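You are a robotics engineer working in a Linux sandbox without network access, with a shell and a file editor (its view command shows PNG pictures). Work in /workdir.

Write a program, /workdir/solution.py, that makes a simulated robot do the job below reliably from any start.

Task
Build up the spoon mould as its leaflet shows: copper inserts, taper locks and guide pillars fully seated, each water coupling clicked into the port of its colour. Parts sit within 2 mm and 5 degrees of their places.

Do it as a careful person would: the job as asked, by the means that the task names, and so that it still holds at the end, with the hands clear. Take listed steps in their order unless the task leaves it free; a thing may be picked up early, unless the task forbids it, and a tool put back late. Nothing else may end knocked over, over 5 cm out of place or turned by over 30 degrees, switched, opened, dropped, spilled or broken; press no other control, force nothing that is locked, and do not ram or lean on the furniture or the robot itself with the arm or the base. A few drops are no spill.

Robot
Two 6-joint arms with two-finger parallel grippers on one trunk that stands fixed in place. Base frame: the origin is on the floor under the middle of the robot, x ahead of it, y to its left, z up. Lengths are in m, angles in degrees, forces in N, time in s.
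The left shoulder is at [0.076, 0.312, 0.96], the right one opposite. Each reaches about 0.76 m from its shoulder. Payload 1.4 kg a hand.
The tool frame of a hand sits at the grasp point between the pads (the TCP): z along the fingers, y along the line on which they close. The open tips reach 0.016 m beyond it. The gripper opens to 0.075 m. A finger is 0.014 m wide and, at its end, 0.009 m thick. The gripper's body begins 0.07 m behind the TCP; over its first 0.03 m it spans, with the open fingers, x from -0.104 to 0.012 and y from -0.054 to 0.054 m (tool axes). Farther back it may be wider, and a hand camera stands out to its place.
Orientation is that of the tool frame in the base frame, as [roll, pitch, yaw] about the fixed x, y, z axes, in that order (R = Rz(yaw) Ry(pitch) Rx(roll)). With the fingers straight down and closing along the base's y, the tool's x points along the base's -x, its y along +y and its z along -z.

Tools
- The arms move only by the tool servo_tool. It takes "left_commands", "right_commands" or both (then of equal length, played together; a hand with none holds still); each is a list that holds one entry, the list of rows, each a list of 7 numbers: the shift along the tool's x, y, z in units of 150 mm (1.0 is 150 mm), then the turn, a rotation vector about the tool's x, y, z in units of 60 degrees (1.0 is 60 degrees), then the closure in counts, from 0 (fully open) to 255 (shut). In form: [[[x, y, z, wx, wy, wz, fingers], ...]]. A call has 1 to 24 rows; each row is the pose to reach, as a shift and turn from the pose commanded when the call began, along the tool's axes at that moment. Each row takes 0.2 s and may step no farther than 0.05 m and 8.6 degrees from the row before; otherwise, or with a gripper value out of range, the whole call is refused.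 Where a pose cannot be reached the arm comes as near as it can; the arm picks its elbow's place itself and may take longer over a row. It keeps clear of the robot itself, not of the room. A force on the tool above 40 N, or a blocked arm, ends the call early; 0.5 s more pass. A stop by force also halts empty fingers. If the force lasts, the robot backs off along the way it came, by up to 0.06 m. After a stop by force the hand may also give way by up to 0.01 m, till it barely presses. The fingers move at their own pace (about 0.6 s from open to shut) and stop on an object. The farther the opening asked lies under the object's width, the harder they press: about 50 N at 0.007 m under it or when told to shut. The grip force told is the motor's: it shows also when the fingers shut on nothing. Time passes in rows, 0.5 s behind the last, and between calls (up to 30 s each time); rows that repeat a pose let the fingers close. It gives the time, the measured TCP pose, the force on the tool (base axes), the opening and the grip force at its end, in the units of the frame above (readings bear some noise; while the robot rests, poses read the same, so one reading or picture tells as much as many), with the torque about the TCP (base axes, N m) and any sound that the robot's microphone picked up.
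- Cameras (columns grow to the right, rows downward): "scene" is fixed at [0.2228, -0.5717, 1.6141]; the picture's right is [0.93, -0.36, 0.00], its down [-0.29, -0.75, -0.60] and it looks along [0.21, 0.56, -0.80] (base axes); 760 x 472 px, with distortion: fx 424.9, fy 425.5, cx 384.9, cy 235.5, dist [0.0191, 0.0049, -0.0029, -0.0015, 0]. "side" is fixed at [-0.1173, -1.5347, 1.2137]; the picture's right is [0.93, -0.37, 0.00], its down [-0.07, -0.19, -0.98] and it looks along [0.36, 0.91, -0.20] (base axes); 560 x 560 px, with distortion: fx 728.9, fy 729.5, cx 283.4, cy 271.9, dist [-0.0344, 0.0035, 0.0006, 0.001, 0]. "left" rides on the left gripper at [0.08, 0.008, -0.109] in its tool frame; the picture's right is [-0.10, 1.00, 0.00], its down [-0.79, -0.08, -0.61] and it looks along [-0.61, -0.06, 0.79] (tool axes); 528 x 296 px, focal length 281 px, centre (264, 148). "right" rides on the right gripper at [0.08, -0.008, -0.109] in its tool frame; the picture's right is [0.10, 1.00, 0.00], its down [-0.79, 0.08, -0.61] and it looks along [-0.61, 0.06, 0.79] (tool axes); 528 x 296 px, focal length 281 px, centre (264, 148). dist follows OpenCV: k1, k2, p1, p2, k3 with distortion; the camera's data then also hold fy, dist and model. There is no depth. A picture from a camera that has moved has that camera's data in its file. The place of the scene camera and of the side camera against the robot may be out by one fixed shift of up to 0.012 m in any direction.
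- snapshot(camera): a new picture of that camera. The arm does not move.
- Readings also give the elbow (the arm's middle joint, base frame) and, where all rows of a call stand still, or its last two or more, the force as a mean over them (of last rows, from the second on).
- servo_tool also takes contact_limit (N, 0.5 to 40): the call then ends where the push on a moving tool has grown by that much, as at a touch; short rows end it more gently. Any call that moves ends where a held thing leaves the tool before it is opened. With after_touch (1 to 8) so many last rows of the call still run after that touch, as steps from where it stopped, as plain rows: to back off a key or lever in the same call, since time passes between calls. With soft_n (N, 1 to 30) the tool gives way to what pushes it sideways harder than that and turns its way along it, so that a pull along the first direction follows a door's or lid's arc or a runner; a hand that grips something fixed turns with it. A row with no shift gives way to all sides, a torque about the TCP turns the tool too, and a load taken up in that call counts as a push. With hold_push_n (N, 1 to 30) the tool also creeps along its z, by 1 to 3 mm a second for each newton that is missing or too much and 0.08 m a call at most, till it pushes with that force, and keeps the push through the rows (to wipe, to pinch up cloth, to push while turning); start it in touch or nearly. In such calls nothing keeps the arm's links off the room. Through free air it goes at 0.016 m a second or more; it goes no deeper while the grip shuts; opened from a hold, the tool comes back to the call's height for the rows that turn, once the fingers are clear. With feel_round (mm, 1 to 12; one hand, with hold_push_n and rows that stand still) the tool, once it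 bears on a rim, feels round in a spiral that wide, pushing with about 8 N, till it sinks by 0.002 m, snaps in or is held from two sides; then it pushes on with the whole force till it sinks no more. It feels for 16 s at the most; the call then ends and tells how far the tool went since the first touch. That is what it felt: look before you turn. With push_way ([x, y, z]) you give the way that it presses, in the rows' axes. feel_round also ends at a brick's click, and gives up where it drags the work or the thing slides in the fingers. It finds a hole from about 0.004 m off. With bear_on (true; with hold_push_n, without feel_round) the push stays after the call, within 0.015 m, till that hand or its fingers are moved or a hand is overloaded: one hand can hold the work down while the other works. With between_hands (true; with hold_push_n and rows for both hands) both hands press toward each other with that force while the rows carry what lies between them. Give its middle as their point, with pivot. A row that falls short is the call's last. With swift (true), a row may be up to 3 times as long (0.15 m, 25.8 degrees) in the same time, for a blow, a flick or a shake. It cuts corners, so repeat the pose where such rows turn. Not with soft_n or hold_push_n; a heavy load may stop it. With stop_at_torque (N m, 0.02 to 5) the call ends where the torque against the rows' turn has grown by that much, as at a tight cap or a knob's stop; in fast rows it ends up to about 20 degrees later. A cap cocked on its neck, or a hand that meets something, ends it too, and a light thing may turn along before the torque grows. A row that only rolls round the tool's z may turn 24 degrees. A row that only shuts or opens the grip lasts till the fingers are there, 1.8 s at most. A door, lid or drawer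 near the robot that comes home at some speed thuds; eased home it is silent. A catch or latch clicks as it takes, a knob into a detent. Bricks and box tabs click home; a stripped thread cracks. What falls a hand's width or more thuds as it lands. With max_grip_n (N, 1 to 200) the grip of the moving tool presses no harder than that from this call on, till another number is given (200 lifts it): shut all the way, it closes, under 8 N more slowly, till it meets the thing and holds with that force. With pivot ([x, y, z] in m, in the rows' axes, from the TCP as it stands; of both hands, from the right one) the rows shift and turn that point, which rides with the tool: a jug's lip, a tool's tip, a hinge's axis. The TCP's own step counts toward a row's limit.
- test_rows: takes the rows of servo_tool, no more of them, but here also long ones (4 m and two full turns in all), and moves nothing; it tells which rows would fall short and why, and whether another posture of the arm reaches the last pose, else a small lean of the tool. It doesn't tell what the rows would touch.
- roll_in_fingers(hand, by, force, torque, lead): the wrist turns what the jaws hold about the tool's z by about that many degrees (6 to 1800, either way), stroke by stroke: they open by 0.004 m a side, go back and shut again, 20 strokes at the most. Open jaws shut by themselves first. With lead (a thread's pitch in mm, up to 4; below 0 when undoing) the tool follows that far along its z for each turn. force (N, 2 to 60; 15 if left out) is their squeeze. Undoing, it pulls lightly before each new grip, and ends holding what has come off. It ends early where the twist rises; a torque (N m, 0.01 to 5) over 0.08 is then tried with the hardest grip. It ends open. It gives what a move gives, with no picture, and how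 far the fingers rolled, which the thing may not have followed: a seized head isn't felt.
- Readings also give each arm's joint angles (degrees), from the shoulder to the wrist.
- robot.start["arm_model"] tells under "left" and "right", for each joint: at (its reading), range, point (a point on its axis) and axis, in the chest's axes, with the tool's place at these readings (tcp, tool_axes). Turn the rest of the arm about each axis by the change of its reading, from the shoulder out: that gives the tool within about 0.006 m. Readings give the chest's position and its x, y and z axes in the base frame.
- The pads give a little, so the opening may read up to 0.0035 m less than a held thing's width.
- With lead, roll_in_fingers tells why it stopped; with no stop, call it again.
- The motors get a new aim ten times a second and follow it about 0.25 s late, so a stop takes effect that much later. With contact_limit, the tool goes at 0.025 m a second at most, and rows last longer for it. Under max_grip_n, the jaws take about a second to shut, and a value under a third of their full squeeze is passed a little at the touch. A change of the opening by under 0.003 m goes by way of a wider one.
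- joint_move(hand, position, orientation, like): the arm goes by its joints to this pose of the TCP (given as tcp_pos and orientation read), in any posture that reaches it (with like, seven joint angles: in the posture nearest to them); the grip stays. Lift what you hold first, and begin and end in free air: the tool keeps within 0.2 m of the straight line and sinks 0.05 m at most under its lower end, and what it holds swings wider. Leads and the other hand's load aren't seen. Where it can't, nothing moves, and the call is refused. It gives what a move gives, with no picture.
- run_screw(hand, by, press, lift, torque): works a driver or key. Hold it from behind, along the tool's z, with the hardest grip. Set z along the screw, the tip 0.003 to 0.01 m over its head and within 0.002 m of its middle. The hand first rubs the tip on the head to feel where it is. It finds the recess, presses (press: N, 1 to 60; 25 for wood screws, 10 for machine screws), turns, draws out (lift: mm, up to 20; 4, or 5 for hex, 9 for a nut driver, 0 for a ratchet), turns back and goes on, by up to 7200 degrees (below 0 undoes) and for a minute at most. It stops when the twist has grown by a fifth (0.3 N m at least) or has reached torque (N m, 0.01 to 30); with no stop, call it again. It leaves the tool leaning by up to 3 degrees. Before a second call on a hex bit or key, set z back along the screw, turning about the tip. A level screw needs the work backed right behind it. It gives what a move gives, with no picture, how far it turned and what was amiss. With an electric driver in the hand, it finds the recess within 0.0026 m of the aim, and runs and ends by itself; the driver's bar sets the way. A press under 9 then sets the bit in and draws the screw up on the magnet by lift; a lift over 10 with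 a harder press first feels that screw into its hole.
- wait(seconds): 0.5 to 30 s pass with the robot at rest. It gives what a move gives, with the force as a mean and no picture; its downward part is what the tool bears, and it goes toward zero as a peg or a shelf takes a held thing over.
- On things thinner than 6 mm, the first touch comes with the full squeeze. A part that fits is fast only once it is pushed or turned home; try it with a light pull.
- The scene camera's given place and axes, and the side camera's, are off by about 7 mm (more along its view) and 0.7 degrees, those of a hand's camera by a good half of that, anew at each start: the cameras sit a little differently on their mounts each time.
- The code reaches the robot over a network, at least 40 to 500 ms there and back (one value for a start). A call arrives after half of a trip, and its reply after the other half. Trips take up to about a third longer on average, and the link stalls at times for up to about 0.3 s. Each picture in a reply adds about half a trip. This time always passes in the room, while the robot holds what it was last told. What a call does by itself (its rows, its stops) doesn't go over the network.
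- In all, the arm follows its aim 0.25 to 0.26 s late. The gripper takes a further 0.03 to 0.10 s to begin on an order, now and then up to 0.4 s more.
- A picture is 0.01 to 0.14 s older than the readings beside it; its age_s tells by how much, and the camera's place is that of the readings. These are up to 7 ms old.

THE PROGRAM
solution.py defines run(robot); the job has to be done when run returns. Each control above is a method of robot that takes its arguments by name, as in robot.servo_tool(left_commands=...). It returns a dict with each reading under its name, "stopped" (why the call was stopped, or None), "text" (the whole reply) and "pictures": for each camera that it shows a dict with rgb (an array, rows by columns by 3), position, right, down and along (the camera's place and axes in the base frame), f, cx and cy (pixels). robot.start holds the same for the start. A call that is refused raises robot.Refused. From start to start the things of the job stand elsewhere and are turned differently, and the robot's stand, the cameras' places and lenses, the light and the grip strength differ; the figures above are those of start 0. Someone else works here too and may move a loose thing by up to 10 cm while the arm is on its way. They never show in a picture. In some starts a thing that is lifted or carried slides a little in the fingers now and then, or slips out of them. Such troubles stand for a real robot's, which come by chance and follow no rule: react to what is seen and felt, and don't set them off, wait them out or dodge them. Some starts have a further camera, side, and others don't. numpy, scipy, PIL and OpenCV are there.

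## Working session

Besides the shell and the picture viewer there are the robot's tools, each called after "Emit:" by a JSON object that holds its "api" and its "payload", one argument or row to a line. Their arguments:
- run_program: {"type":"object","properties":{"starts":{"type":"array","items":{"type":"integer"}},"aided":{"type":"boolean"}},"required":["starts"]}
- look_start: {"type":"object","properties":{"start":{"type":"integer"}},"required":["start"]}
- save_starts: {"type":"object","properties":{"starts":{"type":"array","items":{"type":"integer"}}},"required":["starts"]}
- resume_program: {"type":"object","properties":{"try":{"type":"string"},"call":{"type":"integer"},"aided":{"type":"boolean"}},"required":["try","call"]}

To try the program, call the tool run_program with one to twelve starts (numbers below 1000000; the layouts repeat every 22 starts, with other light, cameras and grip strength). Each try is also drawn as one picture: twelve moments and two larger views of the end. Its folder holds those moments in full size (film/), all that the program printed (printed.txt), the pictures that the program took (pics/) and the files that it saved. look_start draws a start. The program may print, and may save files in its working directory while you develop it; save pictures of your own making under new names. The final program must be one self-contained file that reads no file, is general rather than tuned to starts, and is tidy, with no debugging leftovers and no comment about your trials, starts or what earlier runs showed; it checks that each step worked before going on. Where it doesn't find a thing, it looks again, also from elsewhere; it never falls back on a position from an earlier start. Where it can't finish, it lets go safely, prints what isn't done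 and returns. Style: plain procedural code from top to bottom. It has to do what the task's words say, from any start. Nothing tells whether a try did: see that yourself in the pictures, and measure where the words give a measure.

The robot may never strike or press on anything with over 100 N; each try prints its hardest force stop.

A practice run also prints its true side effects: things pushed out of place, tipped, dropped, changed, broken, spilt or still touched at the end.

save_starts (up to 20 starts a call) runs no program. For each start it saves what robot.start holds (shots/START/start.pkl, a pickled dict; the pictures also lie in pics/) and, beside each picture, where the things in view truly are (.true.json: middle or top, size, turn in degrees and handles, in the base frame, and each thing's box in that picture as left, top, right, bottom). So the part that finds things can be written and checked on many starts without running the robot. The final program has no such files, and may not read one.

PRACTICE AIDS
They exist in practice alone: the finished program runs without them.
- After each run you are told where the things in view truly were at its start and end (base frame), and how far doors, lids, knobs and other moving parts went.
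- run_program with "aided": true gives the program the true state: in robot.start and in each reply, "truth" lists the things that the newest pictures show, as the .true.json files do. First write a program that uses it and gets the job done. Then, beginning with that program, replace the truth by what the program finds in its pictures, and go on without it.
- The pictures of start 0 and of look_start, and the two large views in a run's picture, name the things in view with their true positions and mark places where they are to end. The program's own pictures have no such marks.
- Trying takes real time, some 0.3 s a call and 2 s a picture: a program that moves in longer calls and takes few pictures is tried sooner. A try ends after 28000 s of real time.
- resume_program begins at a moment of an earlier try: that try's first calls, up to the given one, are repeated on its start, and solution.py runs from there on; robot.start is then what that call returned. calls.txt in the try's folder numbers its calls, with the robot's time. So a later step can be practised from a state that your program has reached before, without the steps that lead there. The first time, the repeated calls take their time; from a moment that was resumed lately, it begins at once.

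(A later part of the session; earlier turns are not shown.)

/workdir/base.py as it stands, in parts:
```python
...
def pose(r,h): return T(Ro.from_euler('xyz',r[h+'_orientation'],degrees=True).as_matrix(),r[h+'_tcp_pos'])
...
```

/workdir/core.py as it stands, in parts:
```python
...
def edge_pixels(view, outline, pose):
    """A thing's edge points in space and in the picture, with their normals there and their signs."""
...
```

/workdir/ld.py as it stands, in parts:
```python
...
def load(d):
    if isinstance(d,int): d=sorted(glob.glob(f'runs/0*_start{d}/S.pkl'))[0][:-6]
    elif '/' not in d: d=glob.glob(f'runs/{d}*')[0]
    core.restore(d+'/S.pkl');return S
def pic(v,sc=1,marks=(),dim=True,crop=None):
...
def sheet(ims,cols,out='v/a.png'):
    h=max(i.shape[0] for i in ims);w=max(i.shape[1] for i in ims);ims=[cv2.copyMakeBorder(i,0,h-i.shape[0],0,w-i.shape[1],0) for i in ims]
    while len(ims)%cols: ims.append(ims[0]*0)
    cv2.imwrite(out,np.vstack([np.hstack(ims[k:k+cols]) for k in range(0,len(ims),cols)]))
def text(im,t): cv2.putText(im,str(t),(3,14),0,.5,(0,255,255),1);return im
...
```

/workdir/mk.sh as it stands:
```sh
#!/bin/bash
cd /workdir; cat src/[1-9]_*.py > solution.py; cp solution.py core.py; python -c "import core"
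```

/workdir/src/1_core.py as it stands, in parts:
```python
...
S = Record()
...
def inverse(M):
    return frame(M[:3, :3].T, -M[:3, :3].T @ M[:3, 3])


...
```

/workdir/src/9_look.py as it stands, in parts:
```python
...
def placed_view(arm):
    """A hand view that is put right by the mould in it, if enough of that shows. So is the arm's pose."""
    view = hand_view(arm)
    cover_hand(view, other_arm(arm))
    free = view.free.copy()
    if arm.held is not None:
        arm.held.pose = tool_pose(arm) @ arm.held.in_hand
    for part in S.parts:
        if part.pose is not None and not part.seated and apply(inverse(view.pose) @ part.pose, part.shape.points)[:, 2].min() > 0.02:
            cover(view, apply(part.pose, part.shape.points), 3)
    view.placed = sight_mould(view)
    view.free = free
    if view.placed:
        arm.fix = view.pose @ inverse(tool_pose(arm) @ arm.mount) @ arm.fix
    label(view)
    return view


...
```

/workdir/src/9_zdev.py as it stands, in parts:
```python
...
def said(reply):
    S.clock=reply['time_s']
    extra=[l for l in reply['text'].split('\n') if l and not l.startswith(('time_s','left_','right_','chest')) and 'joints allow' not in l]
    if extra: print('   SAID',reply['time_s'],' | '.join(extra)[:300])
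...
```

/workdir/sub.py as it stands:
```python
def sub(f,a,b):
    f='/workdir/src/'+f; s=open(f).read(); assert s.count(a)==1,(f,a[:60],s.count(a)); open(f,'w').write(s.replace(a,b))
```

Emit:
{"api": "run_program", "payload": {
  "starts": [1,2,9]
}}

```text
start 1: the program ran to its end; ended at 878 s after 457 calls; force stops 0; side effects: none; picture: runs/017_start1/film.png
truly, at the start (base frame, m): cavity insert middle [0.331, 0.075, 0.752], turned -86.0 degrees; cavity insert middle [0.391, 0.099, 0.752], turned -87.0 degrees; cavity insert middle [0.345, -0.042, 0.752], turned -44.0 degrees; cavity insert middle [0.376, -0.304, 0.752], turned -140.0 degrees; guide pillar middle [0.64, -0.122, 0.778], turned -7.0 degrees; guide pillar middle [0.628, -0.063, 0.778], turned 83.0 degrees; guide pillar middle [0.653, -0.207, 0.778], turned -100.0 degrees; thick guide pillar middle [0.482, -0.336, 0.778], turned -18.0 degrees; taper lock middle [0.661, 0.275, 0.757], turned -157.0 degrees; taper lock middle [0.357, 0.167, 0.757], turned -21.0 degrees; blue water coupling middle [0.438, 0.233, 0.763], turned -129.0 degrees; red water coupling middle [0.383, 0.25, 0.763], turned -161.0 degrees; blue hose plug middle [0.346, -0.438, 0.747], turned 180.0 degrees; yellow hose plug middle [0.386, -0.438, 0.747], turned 180.0 degrees; blue hose plug middle [0.426, -0.438, 0.747], turned 180.0 degrees; yellow hose plug middle [0.466, -0.438, 0.747], turned 180.0 degrees
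truly, at the end (base frame, m): cavity insert middle [0.556, 0.047, 0.779], turned 90.0 degrees; cavity insert middle [0.494, -0.047, 0.779], turned -90.0 degrees; cavity insert middle [0.494, 0.047, 0.779], turned 90.0 degrees; cavity insert middle [0.556, -0.047, 0.779], turned -91.0 degrees; guide pillar middle [0.591, -0.102, 0.792], turned -62.0 degrees; guide pillar middle [0.459, 0.102, 0.792], turned 157.0 degrees; guide pillar middle [0.591, 0.102, 0.792], turned -104.0 degrees; thick guide pillar middle [0.459, -0.102, 0.792], turned -4.0 degrees; taper lock middle [0.453, 0.0, 0.786], turned 173.0 degrees; taper lock middle [0.597, 0.0, 0.786], turned -96.0 degrees; blue water coupling middle [0.501, 0.148, 0.783], turned 22.0 degrees; red water coupling middle [0.549, 0.148, 0.783], turned -131.0 degrees; blue hose plug middle [0.346, -0.438, 0.747], turned 180.0 degrees; yellow hose plug middle [0.386, -0.438, 0.747], turned 180.0 degrees; blue hose plug middle [0.426, -0.438, 0.747], turned 180.0 degrees; yellow hose plug middle [0.466, -0.438, 0.747], turned 180.0 degrees
Trying again: the right arm was stopped: stopped in row 7 (right hand): the arm was blocked; the commanded pose is now the measured one
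Trying again: the right arm was stopped: stopped in row 7 (right hand): the arm was blocked; the commanded pose is now the measured one
The mould is built up.
END [t=878 real=982 cpu=100]

start 2: the program ran to its end; ended at 779 s after 372 calls; force stops 0; side effects: none; picture: runs/017_start2/film.png
truly, at the start (base frame, m): cavity insert middle [0.369, 0.223, 0.752], turned -66.0 degrees; cavity insert middle [0.628, 0.189, 0.752], turned 168.0 degrees; cavity insert middle [0.351, -0.049, 0.752], turned 179.0 degrees; cavity insert middle [0.417, -0.161, 0.752], turned 138.0 degrees; guide pillar middle [0.391, -0.274, 0.778], turned -171.0 degrees; guide pillar middle [0.507, -0.178, 0.778], turned -108.0 degrees; guide pillar middle [0.63, -0.007, 0.778], turned 101.0 degrees; thick guide pillar middle [0.495, -0.321, 0.778], turned -66.0 degrees; taper lock middle [0.389, 0.136, 0.757], turned 94.0 degrees; taper lock middle [0.337, 0.05, 0.757], turned -130.0 degrees; blue water coupling middle [0.479, 0.282, 0.763], turned -163.0 degrees; red water coupling middle [0.441, 0.228, 0.763], turned -5.0 degrees; blue hose plug middle [0.346, -0.438, 0.747], turned 180.0 degrees; yellow hose plug middle [0.386, -0.438, 0.747], turned 180.0 degrees; blue hose plug middle [0.426, -0.438, 0.747], turned 180.0 degrees; yellow hose plug middle [0.466, -0.438, 0.747], turned 180.0 degrees
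truly, at the end (base frame, m): cavity insert middle [0.556, -0.047, 0.779], turned -90.0 degrees; cavity insert middle [0.556, 0.047, 0.779], turned 90.0 degrees; cavity insert middle [0.494, 0.047, 0.779], turned 90.0 degrees; cavity insert middle [0.494, -0.047, 0.779], turned -90.0 degrees; guide pillar middle [0.591, -0.102, 0.792], turned 174.0 degrees; guide pillar middle [0.591, 0.102, 0.792], turned -151.0 degrees; guide pillar middle [0.459, 0.102, 0.792], turned -171.0 degrees; thick guide pillar middle [0.459, -0.102, 0.792], turned -156.0 degrees; taper lock middle [0.597, 0.0, 0.786], turned -177.0 degrees; taper lock middle [0.453, 0.0, 0.786], turned -175.0 degrees; blue water coupling middle [0.501, 0.148, 0.783], turned 47.0 degrees; red water coupling middle [0.549, 0.148, 0.783], turned -96.0 degrees; blue hose plug middle [0.346, -0.438, 0.747], turned 180.0 degrees; yellow hose plug middle [0.386, -0.438, 0.747], turned 180.0 degrees; blue hose plug middle [0.426, -0.438, 0.747], turned 180.0 degrees
The mould is built up.
END [t=778 real=852 cpu=87]

start 9: the program ran to its end; ended at 575 s after 298 calls; force stops 0; side effects: none; picture: runs/017_start9/film.png
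truly, at the start (base frame, m): cavity insert middle [0.42, -0.181, 0.752], turned 2.0 degrees; cavity insert middle [0.369, 0.054, 0.752], turned 145.0 degrees; cavity insert middle [0.368, -0.047, 0.752], turned -98.0 degrees; cavity insert middle [0.33, -0.138, 0.752], turned -47.0 degrees; guide pillar middle [0.433, -0.262, 0.778], turned -129.0 degrees; guide pillar middle [0.503, -0.299, 0.778], turned -164.0 degrees; guide pillar middle [0.648, -0.135, 0.778], turned 128.0 degrees; thick guide pillar middle [0.675, -0.255, 0.778], turned 179.0 degrees; taper lock middle [0.407, 0.237, 0.757], turned 65.0 degrees; taper lock middle [0.391, 0.175, 0.757], turned 142.0 degrees; blue water coupling middle [0.462, 0.288, 0.763], turned 97.0 degrees; red water coupling middle [0.348, 0.284, 0.763], turned -64.0 degrees; blue hose plug middle [0.346, -0.438, 0.747], turned 180.0 degrees; yellow hose plug middle [0.386, -0.438, 0.747], turned 180.0 degrees; blue hose plug middle [0.426, -0.438, 0.747], turned 180.0 degrees; yellow hose plug middle [0.466, -0.438, 0.747], turned 180.0 degrees
truly, at the end (base frame, m): cavity insert middle [0.494, -0.047, 0.779], turned -90.0 degrees; cavity insert middle [0.556, 0.047, 0.779], turned 90.0 degrees; cavity insert middle [0.556, -0.047, 0.779], turned -90.0 degrees; cavity insert middle [0.494, 0.047, 0.779], turned 90.0 degrees; guide pillar middle [0.591, 0.102, 0.792], turned -141.0 degrees; guide pillar middle [0.591, -0.102, 0.792], turned 156.0 degrees; guide pillar middle [0.459, 0.102, 0.792], turned 172.0 degrees; thick guide pillar middle [0.459, -0.102, 0.792], turned 133.0 degrees; taper lock middle [0.597, 0.0, 0.786], turned 7.0 degrees; taper lock middle [0.453, 0.0, 0.786], turned -128.0 degrees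; blue water coupling middle [0.501, 0.148, 0.783], turned -68.0 degrees; red water coupling middle [0.549, 0.148, 0.783], turned -125.0 degrees; blue hose plug middle [0.346, -0.438, 0.747], turned 180.0 degrees; yellow hose plug middle [0.386, -0.438, 0.747], turned 180.0 degrees; blue hose plug middle [0.426, -0.438, 0.747], turned 180.0 degrees; yellow hose plug middle [0.466, -0.438, 0.747], turned 180.0 degrees
The mould is built up.
END [t=575 real=666 cpu=81]
```

```bash
cd /workdir; cp -r src bak/src_first_full; cut -c1-150 runs/017_start1/log.txt | grep -v "   stock" | head -230
```

```text
leaflet (array([0. , 0.2, 0. ]), 182) mould [ 0.5 -0.   0.8] [8, 7] [t=71 real=91 cpu=26]
MOVE insert [-193.    75.2] -> [31. 47.] left 0.8 (0, (0, -25, 24.3), 0.1, 0.7) [t=106 real=144 cpu=48]
   loose 0.94 90 0.67 [-0.4 -0.3  0.2] [True]
   at grip [0.8 0.9 0.6]
   shut 0.0374
   hover [10.  -1.9 22. ] True [-0.   0.5 -0.  -0.8 -0.5 -1.2]
   held 0.61 94 [-0.3 13.4 -1.1 -3.5  0.1 -0.6]
MOVE insert [40.2 41.8] -> [31. 47.] left 3.1 (0, 'held', 0.0, 3.1) [t=130 real=169 cpu=49]
   hover [ 6.4 -4.3 21.7] True [ 0.4  0.5 -0.1  0.3 -2.  -2.4]
   held 0.85 69 [ -0.  -12.1   0.1   3.4   0.1   1.1]
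MOVE insert [35.1 44.4] -> [31. 47.] left 0.6 (0, 'held', 0.0, 0.6) [t=134 real=174 cpu=49]
   hover [ 7.3 -1.5 18.4] True [ 0.3  0.5 -0.2 -0.4 -1.9 -2. ]
   held 0.83 69 [-0.   0.2  0.4 -0.1 -0.1 -0.1]
   settle [0.3] down [-0.9  0.  -2.8] lean 0.3 depth 13
   push 2 [-1.2  0.2 -5.9] [-2.3, 1.1, 0.0]
   push 2 [-1.5  0.1 -1.7] [-8.9, 1.6, -1.6]
   in place 0.88 90 rise -1.7 lean 0.5 [-0.   0.1] [True]
MOVE insert [-148.7 -304.4] -> [ 31. -47.] right 0.5 (0, (180, 40, 24.3), 0.0, 0.5) [t=151 real=194 cpu=50]
   loose 0.83 118 0.67 [1.  2.5 0.5] [True]
   at grip [1.2 1.  0.1]
   shut 0.0372
   hover [10.   3.8 29. ] True [ 0.1 -0.1 -0.3 -3.  -2.2  0.3]
   held 0.51 88 [ 0.2 -2.7 -0.5  0.8  0.2  0.4]
   held 0.84 51 [-0.5  0.1 -0.8 -0.4  0.4 -0.5]
   settle [3.1, 3.6, 1.5, 3.2, 1.9, 1.7, 1.4] down [ 0.8  0.4 -0.8] lean 0.4 depth 13
   push 2 [-1.1  0.8  4. ] [8.7, 1.7, 3.0]
   push 5 [-1.2  0.8  3.6] [5.2, -0.3, 4.6]
   push 9 [-0.7  0.4  3.4] [7.8, 0.5, 8.1]
MOVE insert [ 38.3 -45.9] -> [ 31. -47.] right 0.5 (0, 'held', 0.0, 0.5) [t=193 real=237 cpu=52]
   hover [ 6.1  2.4 17.9] True [-0.1 -0.3 -0.4 -5.1 -1.3  0.8]
   held 0.85 135 [ 0.7  0.5 -0.3 -1.5 -0.3 -0.1]
   settle [4.1, 0.8, 1.4, 2.0, 2.5, 1.3, 2.0] down [ 0.8  0.5 -2.3] lean 1.0 depth 13
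   push 2 [-0.5 -0.9 -4.6] [-5.7, -1.1, -1.9]
   push 2 [-0.4 -0.6 -0.7] [-6.4, -1.2, 2.3]
   in place 0.87 96 rise 0.4 lean 1.7 [0.  0.2] [True]
MOVE insert [-180.   -41.8] -> [-31.  47.] right 0.3 (0, (0, 30, 24.3), 0.0, 0.3) [t=228 real=277 cpu=53]
   loose 0.86 117 0.67 [ 1.9 -0.3 -0.6] [True]
   at grip [0.1 1.  0.4]
   shut 0.0375
   hover [ 5.4  4.  21.8] True [ 0.4 -0.3 -0.2 -4.1 -0.6  0.3]
   held 0.9 91 [-0.2 -1.3 -0.3 -0.8  0.2  1.9]
   settle [2.3, 2.4, 1.4, 1.6, 1.2, 0.5] down [-0.4  0.  -1.9] lean 1.5 depth 13
   push 2 [0.5 2.  4.1] [-11.3, -8.8, 1.1]
   push 5 [0.1 1.6 3.4] [-10.3, -8.1, 3.4]
   push 9 [-1.2  0.1 -8.7] [1.1, -0.1, 7.3]
   push 2 [ 0.4  0.6 -0.2] [7.7, 5.2, -3.9]
   in place 0.94 94 rise -0.2 lean 0.7 [ 0.  -0.3] [True]
MOVE insert [-133.6   99.2] -> [-31. -47.] right 0.1 (0, (180, 20, 24.3), 0.1, 0.0) [t=276 real=332 cpu=56]
   loose 0.8 118 0.67 [ 0.1  0.1 -0. ] [True]
   at grip [3.  1.6 1. ]
   shut 0.0374
   hover [ 3.2  0.3 16.4] True [ 0.3 -0.2 -0.2 -3.5 -1.3 -0.5]
   held 0.72 93 [-0.1 -1.   0.8 -0.7 -0.1  2.7]
   settle [4.8, 1.0, 1.2, 1.5, 1.4, 0.3] down [-0.8 -0.5 -2.7] lean 1.9 depth 13
   push 2 [-1.6 -0.9 -5.1] [-7.4, -3.2, -4.2]
   push 2 [ 0.  -0.5 -0.5] [9.2, 5.4, -5.0]
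   in place 0.88 96 rise 1.3 lean 2.7 [0.3 0.3] [True]
MOVE lock [-167.7  167.1] -> [72.  0.] right 1.3 (0, (35, 18.5), 0.0, 1.3) [t=309 real=370 cpu=58]
   loose 1.0 87 0.67 [-0.6  5.2 -0.3] [False]
   at grip [3.4 0.1 1.3]
   at grip [1.2 2.1 0. ]
   shut 0.0255
   hover [ 6.1  1.5 16.5] True [ 0.2 -0.6  0.1 -2.4  1.6 -0.5]
   held 0.92 52 [-0.2  1.2  0.1  0.1  0.1 -0.7]
   settle [3.6, 1.6, 3.4, 1.3, 4.2, 1.5, 1.4] down [ 1.4  0.5 -2. ] lean 1.5 depth 9
   push 2 [ 2.2  0.  -0.2] [11.7, 5.9, -1.6]
   in place 0.96 45 rise -0.3 lean 0.3 [0.5 0.2] [True]
MOVE lock [137.2 274.6] -> [-72.   0.] left 1.2 (0, (35, 18.5), 0.0, 1.2) [t=348 real=408 cpu=61]
   loose 1.0 84 0.67 [0.5 1.1 1.1] [False]
   at grip [3.4 0.2 0.1]
   at grip [0.4 0.2 0.2]
   shut 0.0257
   hover [ 3.2 -5.  15.2] True [ 0.1 -0.3  0.  -0.9 -0.5 -0.2]
   held 0.85 55 [-0.1 -0.9  0.1 -0.7  0.  -0.8]
   settle [1.4, 2.2, 1.7, 1.6, 1.3, 1.4, 1.4] down [-0.4 -0.  -3.7] lean 0.5 depth 9
   push 2 [-1.9  0.4 -2.6] [-4.0, 4.8, 2.9]
   in place 0.85 44 rise 0.1 lean 0.2 [ 0.1 -0.3] [True]
MOVE red [-141.7  248.9] -> [ 24.  147.8] left 1.7 (0, (0, 23.5), 0.0, 1.7) [t=392 real=454 cpu=64]
   loose 0.76 55 0.67 [-0.   2.2 -0.7] [False]
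   at grip [0.9 0.  0.8]
   shut 0.0181
   hover [ 4.4 -0.6 15.5] True [ 0.4 -0.   0.1 -1.1 -0.1  0.5]
   held 0.85 39 [-0.7  1.7  0.  -1.1  0.3  0.5]
   settle [2.3, 2.9, 2.1, 1.9, 2.5, 0.5] down [-0.5  0.3 -2.2] lean 1.8 depth 14
   push 2 [ 0.4 -0.6  3.1] [11.2, -2.3, 2.3]
   push 8 [-0.1 -0.5  1.5] [2.8, 0.9, 12.2]
   SAID 426.0 heard: snap
   push 13 [-0.9 -0.3 -3.7] [-0.4, 0.7, 16.1]
   in place 0.83 42 rise -1.8 lean 0.3 [0.4 0.1] [True]
MOVE blue [-87.  232.4] -> [-24.  147.8] left 1.7 (0, (0, 23.5), 0.0, 1.7) [t=430 real=495 cpu=66]
   loose 0.86 59 0.33 [ 2.1  2.1 -1. ] [False]
   at grip [1.2 0.8 1. ]
   shut 0.0179
   hover [ 7.1 -3.8 16. ] True [-0.2  0.2  0.1  0.  -0.3 -0. ]
   held 0.93 34 [-0.3  1.2  0.  -2.1 -0.2  1.6]
   settle [3.0, 1.6, 0.2] down [-1.8  0.9 -4. ] lean 1.6 depth 14
   push 2 [-1.  -0.3  0.1] [-3.1, -0.3, 3.6]
   push 8 [-0.8  0.3 -0.3] [-0.1, -0.6, 11.7]
   SAID 463.9 heard: snap
   push 13 [-1.1  0.5 -5.2] [1.5, -1.3, 16.4]
   in place 0.86 42 rise -2.2 lean 0.5 [-0.4 -0.4] [True]
MOVE pillar [ 127.9 -206. ] -> [ 66. 102.] right 1.2 (0, (50, 45), 0.0, 1.2) [t=468 real=540 cpu=70]
   loose 0.83 90 0.67 [ 1.7  1.8 -0.3] [False]
   at grip [2.6 3.7 2.5]
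   at grip [1.1 1.6 1.2]
   shut 0.0146
   hover [ 2.1  6.  17.8] False [ 0.   0.   0.  -0.5  0.  -0.4]
   held 0.79 75 [ 0.1 -7.2 -0.1  3.1  0.1 -3.3]
MOVE pillar [ 69.3 108.3] -> [ 66. 102.] right 3.8 (0, 'held', 0.0, 3.8) [t=493 real=564 cpu=72]
   hover [ 5.4  5.9 22.2] False [ 0.   0.   0.  -0.4 -0.  -0.4]
   held 0.84 74 [ 0.1 10.1 -0.1 -3.2  0.2  4.7]
MOVE pillar [ 69.7 106.2] -> [ 66. 102.] right 1.6 (0, 'held', 0.0, 1.6) [t=498 real=570 cpu=73]
   hover [ 6.5  1.9 13.6] False [ 0.   0.   0.  -0.5  0.  -0.3]
   held 0.77 78 [-0.3 -5.6  0.4  2.  -0.3 -1.9]
MOVE pillar [ 74.3 104.4] -> [ 66. 102.] right 2.0 (0, 'held', 0.0, 2.0) [t=503 real=577 cpu=74]
   hover [ 3.9  6.3 20.4] False [ 0.   0.   0.  -0.5  0.  -0.4]
   held 0.75 78 [-0.2 -8.6  0.1  3.8 -0.1 -4.2]
MOVE pillar [ 71.1 108.6] -> [-190. -175.] right 4.2 (1, 'held', 0.0, 4.2) [t=508 real=589 cpu=80]
   hover [17.3  5.6 18. ] True [-0.3  0.2  0.1  0.5 -0.2 -0.6]
   held 0.84 77 [ 0.1 11.6 -0.1 -4.   0.   6. ]
MOVE pillar [-173.4 -170.3] -> [ 66. 102.] right 1.2 (0, 'held', 0.0, 1.2) [t=521 real=602 cpu=81]
   hover [ 6.9  9.2 28.3] False [ 0.   0.   0.  -0.5  0.  -0.4]
   held 0.79 75 [ 0.3  3.2 -0.4 -1.2  0.3  2. ]
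   settle [5.2, 1.0, 2.8, 1.6, 2.4, 4.5, 1.0] down [1.1 1.1 1.9] lean 3.0 depth 26
   push 2 [ 2.7  2.5 -1.7] [9.8, 9.7, -3.6]
   push 8 [2.1 0.5 7.8] [-4.3, -3.7, 11.1]
   SAID 551.6 stops so far: 1 | stopped in row 7 (right hand): the arm was blocked; the commanded pose is now the measured one
Trying again: the right arm was stopped: stopped in row 7 (right hand): the arm was blocked; the commanded pose is now the measured one
   SAID 555.8 stops so far: 1
MOVE pillar [ 72.7 111. ] -> [ 66. 102.] right 1.9 (0, 'held', 0.0, 1.9) [t=556 real=642 cpu=82]
   SAID 557.3 stops so far: 1
   SAID 559.1 stops so far: 1
   hover [ 1.1  2.5 13.4] False [ 0.   0.   0.  -0.5  0.  -0.3]
   held 0.78 74 [-0.1  0.2  0.2  0.3 -0.1 -0.4]
   SAID 561.2 stops so far: 1
   SAID 562.9 stops so far: 1
   SAID 564.9 stops so far: 1
   settle [3.2, 1.3, 0.5] down [1.5 1.3 1.3] lean 1.0 depth 26
   SAID 566.2 stops so far: 1
   SAID 568.3 stops so far: 1
   push 2 [0.9 1.9 4. ] [-7.3, -6.6, 1.4]
   SAID 570.5 stops so far: 1
   push 5 [ 0.4  1.8 -5.3] [-0.8, -1.0, 2.3]
   SAID 572.2 stops so far: 1
   SAID 574.4 stops so far: 1
   push 8 [2.8 2.9 4.9] [-3.1, -1.7, 9.9]
   SAID 577.0 stops so far: 2 | stopped in row 7 (right hand): the arm was blocked; the commanded pose is now the measured one
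Trying again: the right arm was stopped: stopped in row 7 (right hand): the arm was blocked; the commanded pose is now the measured one
   SAID 581.4 stops so far: 2
MOVE pillar [ 66.5 104.5] -> [ 66. 102.] right 2.0 (0, 'held', 0.0, 2.0) [t=581 real=671 cpu=83]
   SAID 583.0 stops so far: 2
   SAID 584.6 stops so far: 2
   hover [ 3.4  6.7 18.8] False [ 0.   0.   0.  -0.5  0.  -0.3]
   held 0.84 76 [ 0.1 -3.  -0.1  1.6  0.1 -2.1]
   SAID 586.8 stops so far: 2
   SAID 588.5 stops so far: 2
   SAID 590.2 stops so far: 2
   SAID 591.9 stops so far: 2
   SAID 593.7 stops so far: 2
   SAID 595.4 stops so far: 2
   SAID 597.4 stops so far: 2
   settle [3.2, 1.3, 1.0, 0.7, 1.3, 1.1, 1.1] down [1.6 1.5 1.6] lean 3.8 depth 26
   SAID 598.7 stops so far: 2
   SAID 600.9 stops so far: 2
   push 2 [1.9 4.  2.9] [-4.5, -3.6, 1.1]
   SAID 602.9 stops so far: 2
   SAID 605.0 stops so far: 2
   push 8 [ 1.8  3.6 -2.4] [1.9, 2.4, 11.6]
   SAID 606.3 stops so far: 2
   SAID 607.5 stops so far: 2
   SAID 609.5 stops so far: 2
   in place 0.26 65 rise 4.2 lean 1.2 [-0.1  0.2] [False]
   SAID 616.3 stops so far: 2
   SAID 619.4 stops so far: 2
   SAID 623.0 stops so far: 2
   in place 0.85 127 rise 0.2 lean 0.3 [0.5 0.4] [True, True]
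MOVE pillar [ 114.9 -121.7] -> [  66. -102.] right 0.4 (0, (35, 45), 0.0, 0.4) [t=623 real=712 cpu=87]
   SAID 629.3 stops so far: 2
   SAID 633.9 stops so far: 2
   loose 0.81 108 0.67 [ 0.1 -0.1 -0.1] [True]
   SAID 636.3 stops so far: 2
   at grip [2.  2.7 1.8]
   SAID 637.4 stops so far: 2
   shut 0.015
   SAID 641.7 stops so far: 2
   SAID 643.2 stops so far: 2
   hover [ 7.9  1.8 17.6] False [ 0.   0.   0.  -0.4  0.  -0.5]
   held 0.79 66 [ 0.6  2.9 -0.5 -4.8  0.8  4.4]
   SAID 645.4 stops so far: 2
   SAID 647.2 stops so far: 2
   SAID 649.0 stops so far: 2
   SAID 650.7 stops so far: 2
   SAID 652.4 stops so far: 2
   SAID 654.4 stops so far: 2
   settle [8.6, 2.2, 1.2, 3.8, 0.6, 0.6] down [ 0.1 -0.2 -1.9] lean 4.5 depth 26
   SAID 655.7 stops so far: 2
   SAID 657.8 stops so far: 2
   push 2 [ 3.8 -0.   0.4] [5.8, 2.6, -2.1]
   SAID 659.6 stops so far: 2
   SAID 661.7 stops so far: 2
   push 8 [3.3 2.  5.3] [-2.5, -1.5, 11.3]
   SAID 663.8 stops so far: 2
   push 14 [ 2.7  2.1 -7.3] [3.9, 1.1, 15.7]
   SAID 665.4 stops so far: 2
   SAID 666.8 stops so far: 2
   SAID 669.0 stops so far: 2
   in place 0.87 63 rise 2.6 lean 0.9 [1.4 2.5] [False]
   SAID 672.1 stops so far: 2
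   SAID 673.8 stops so far: 2
   SAID 675.9 stops so far: 2
   SAID 677.7 stops so far: 2
   SAID 679.6 stops so far: 2
   SAID 680.7 stops so far: 2
   SAID 682.8 stops so far: 2
   push 5.0 [ 2.7 -0.3  2.9] [2.1, 0.7, 12.2]
   SAID 685.0 stops so far: 2
   push 10 [ 2.3 -1.2 -0.2] [1.5, 1.6, 16.8]
   SAID 686.1 stops so far: 2
   SAID 687.4 stops so far: 2
   SAID 688.9 stops so far: 2
   in place 0.68 62 rise 6.1 lean 0.7 [0.2 2.2] [False]
   SAID 690.9 stops so far: 2
   SAID 692.4 stops so far: 2
   SAID 694.5 stops so far: 2
   SAID 696.2 stops so far: 2
   SAID 698.0 stops so far: 2
   SAID 699.7 stops so far: 2
   SAID 701.6 stops so far: 2
   SAID 702.7 stops so far: 2
   SAID 704.8 stops so far: 2
```

```bash
cd /workdir; python - <<'E'
from sub import sub
sub('9_zdev.py',"and 'joints allow' not in l]","and 'joints allow' not in l and not l.startswith('stops so far')]")
sub('9_look.py',"    view.free = free\n","    view.edges, view.sighted, view.state = edge_pixels(view, mould_outline, np.eye(4))[1], S.log[-1], pickle.dumps([(p.pose, p.seated, p.in_hand) for p in S.parts]) #DEV\n    view.free = free\n")
E
./mk.sh
cat > t25.py <<'E'
from ld import *
load(sys.argv[1]);idx=eval(sys.argv[2]) if len(sys.argv)>2 else None
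L=[l for l in S.log if l[0]=='sight']
if idx is None:
    for i,v in enumerate(S.views): print(i,v.arm.name[0],v.placed,(v.pose@inverse(v.arm.mount))[:3,3]*1000,round(v.width*1000),end=' | ' if i%3<2 else '\n')
    print([ (round(l[3],2),l[4]) for l in L])
else:
    sheet([text(pic(S.views[i],1.5,[(getattr(S.views[i],'marks',[]),(255,0,0)),(getattr(S.views[i],'edges',[]),(255,255,0))],dim=False),i) for i in idx],2)
E
python t25.py 017_start1/../017_start1 2>&1 | tail -30 || true; python - <<'E'
import os
E
sed -i "s#elif '/' not in d: d=glob.glob(f'runs/{d}\*')\[0\]#elif '/' not in d: d=sorted(glob.glob('runs/'+d.replace(':','_start')+('' if ':' in d else '*')))[0]#" ld.py; python t25.py 017:1
```

```text
Traceback (most recent call last):
  File "/workdir/t25.py", line 2, in <module>
    load(sys.argv[1]);idx=eval(sys.argv[2]) if len(sys.argv)>2 else None
    ~~~~^^^^^^^^^^^^^
  File "/workdir/ld.py", line 8, in load
    core.restore(d+'/S.pkl');return S
    ~~~~~~~~~~~~^^^^^^^^^^^^
  File "/workdir/core.py", line 1784, in restore
    for k,x in pickle.load(open(f,'rb')).items(): setattr(S,k,x)
                           ~~~~^^^^^^^^
FileNotFoundError: [Errno 2] No such file or directory: '017_start1/../017_start1/S.pkl'
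0 l True [-129.43  109.02  190.28] 75 | 1 l True [-171.1   215.16  196.93] 75 | 2 l True [-119.27  248.45  174.49] 75
3 l True [ -2.15 228.08 141.93] 75 | 4 l True [-200.88   13.9   183.56] 75 | 5 l True [-10.19  77.9  136.5 ] 75
6 l True [-109.26   68.25   70.46] 75 | 7 l True [-51.52 174.95  76.96] 75 | 8 r True [-111.86 -134.09  204.54] 75
9 r True [-181.12 -274.93  198.5 ] 75 | 10 r True [  -1.64 -262.87  146.98] 75 | 11 r True [-189.71  -64.42  187.66] 75
12 r True [ -17.26 -148.75  144.57] 75 | 13 r True [-111.02  -71.53   66.78] 75 | 14 r True [ -53.83 -224.89   72.37] 75
15 l True [-164.18  260.3    46.57] 75 | 16 l True [-154.09  240.2    50.22] 75 | 17 l True [-189.22   46.     32.19] 52
18 l True [38.86 51.6  57.12] 37 | 19 l True [34.04 44.52 56.52] 37 | 20 l True [35.39 51.93 52.53] 37
21 l True [31.18 70.79 54.23] 48 | 22 r True [-177.13 -326.58   25.1 ] 52 | 23 r True [ 37.   -52.97  63.08] 37
24 r True [ 34.83 -56.17  50.5 ] 37 | 25 l True [-144.79    6.11  160.01] 75 | 26 r True [ 32.75 -80.47  54.34] 48
27 r True [-197.53  -27.46   24.98] 52 | 28 r True [-27.31  42.69  56.21] 38 | 29 r True [-31.38  22.91  56.35] 48
30 r True [-139.57   82.19   26.08] 52 | 31 r True [-29.87 -55.2   51.  ] 37 | 32 r True [-31.04 -65.75  59.06] 49
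33 r False [-161.99  134.01   21.77] 40 | 34 r True [73.66 -2.96 43.64] 26 | 35 r True [ 47.37 -14.76  55.6 ] 36
36 l False [104.98 265.06  21.51] 41 | 37 l True [-73.88  -2.49  43.75] 26 | 38 l True [-98.71  11.06  54.67] 36
39 l False [-143.52  250.66   31.28] 34 | 40 l True [ 27.32 147.42  43.98] 18 | 41 l True [ 23.33 147.23  48.55] 29
42 l False [-89.23 233.    30.12] 34 | 43 l True [-18.31 143.72  43.78] 18 | 44 l True [-24.19 148.19  52.43] 29
45 r False [  88.93 -228.55   57.05] 30 | 46 r False [ 60.84 105.18  72.32] 15 | 47 r False [ 69.37 106.2   77.5 ] 15
48 r False [ 63.86 100.4   67.74] 15 | 49 r False [ 64.42 106.1   75.54] 15 | 50 r True [-174.12 -167.97   33.86] 15
51 r False [ 64.89 107.73  82.71] 15 | 52 r False [ 57.61 101.19  67.78] 15 | 53 r False [ 59.82 104.79  72.94] 15
54 r False [28.59 89.8  74.52] 26 | 55 l True [-64.51 237.25 127.63] 75 | 56 l True [33.81 89.54 77.22] 75
57 r True [  87.39 -136.76   64.76] 30 | 58 r False [ 66.11 -97.87  70.72] 15 | 59 r False [ 34.58 -82.28  80.23] 26
60 r False [ 66.31 -99.45  81.48] 0 | 61 r False [ 43.23 -99.58 102.62] 50 | 62 r False [ 64.38 -94.77  84.35] 0
63 r False [  38.96 -101.26  107.83] 50 | 64 r False [ 66.4  -98.09  85.58] 0 | 65 r True [  43.8  -108.95  102.71] 50
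66 r True [  43.4  -108.58   83.39] 30 | 67 r True [  63.43 -102.48   68.91] 15 | 68 r True [  60.86 -103.31   73.83] 15
69 r True [  39.6  -111.51   76.66] 26 | 70 r False [ 72.57 -68.21  62.55] 30 | 71 r False [-62.76  98.97  84.38] 15
72 r True [-66.77  70.38  77.79] 26 | 73 r True [ -59.88 -344.94   63.1 ] 34 | 74 r True [-62.02 -98.29  70.88] 19
75 r True [ -68.32 -102.87   67.3 ] 19 | 76 l True [-209.92  -19.37  107.83] 75 | 77 r True [ -80.52 -115.43   81.95] 30
[(0.97, 387), (1.0, 309), (0.99, 255), (1.0, 185), (0.99, 334), (0.98, 263), (0.94, 365), (0.97, 339), (0.99, 333), (0.96, 227), (0.99, 113), (0.97, 348), (0.9, 342), (0.93, 388), (0.84, 277), (0.97, 190), (1.0, 99), (0.93, 88), (0.78, 181), (0.76, 174), (0.75, 173), (0.8, 147), (0.71, 127), (0.9, 140), (0.91, 128), (0.96, 258), (0.82, 231), (0.85, 164), (0.91, 119), (0.87, 176), (0.86, 107), (0.93, 196), (0.91, 218), (0.6, 10), (0.93, 152), (0.92, 165), (0.0, 0), (0.91, 262), (0.91, 281), (0.87, 15), (0.96, 109), (0.88, 110), (0.88, 8), (0.92, 220), (0.9, 245), (0.8, 38), (1.0, 1), (0.5, 2), (0.5, 14), (0.08, 3), (0.82, 116), (0.0, 0), (0.17, 6), (0.05, 3), (0.68, 23), (0.97, 278), (0.99, 92), (0.93, 84), (0.92, 28), (0.44, 20), (0.74, 38), (0.31, 46), (0.88, 40), (0.29, 46), (0.95, 69), (0.58, 99), (0.97, 110), (0.96, 90), (0.97, 88), (0.98, 119), (0.73, 64), (0.8, 65), (0.8, 75), (0.84, 237), (0.93, 101), (0.86, 140), (0.9, 212), (0.92, 164)]
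```

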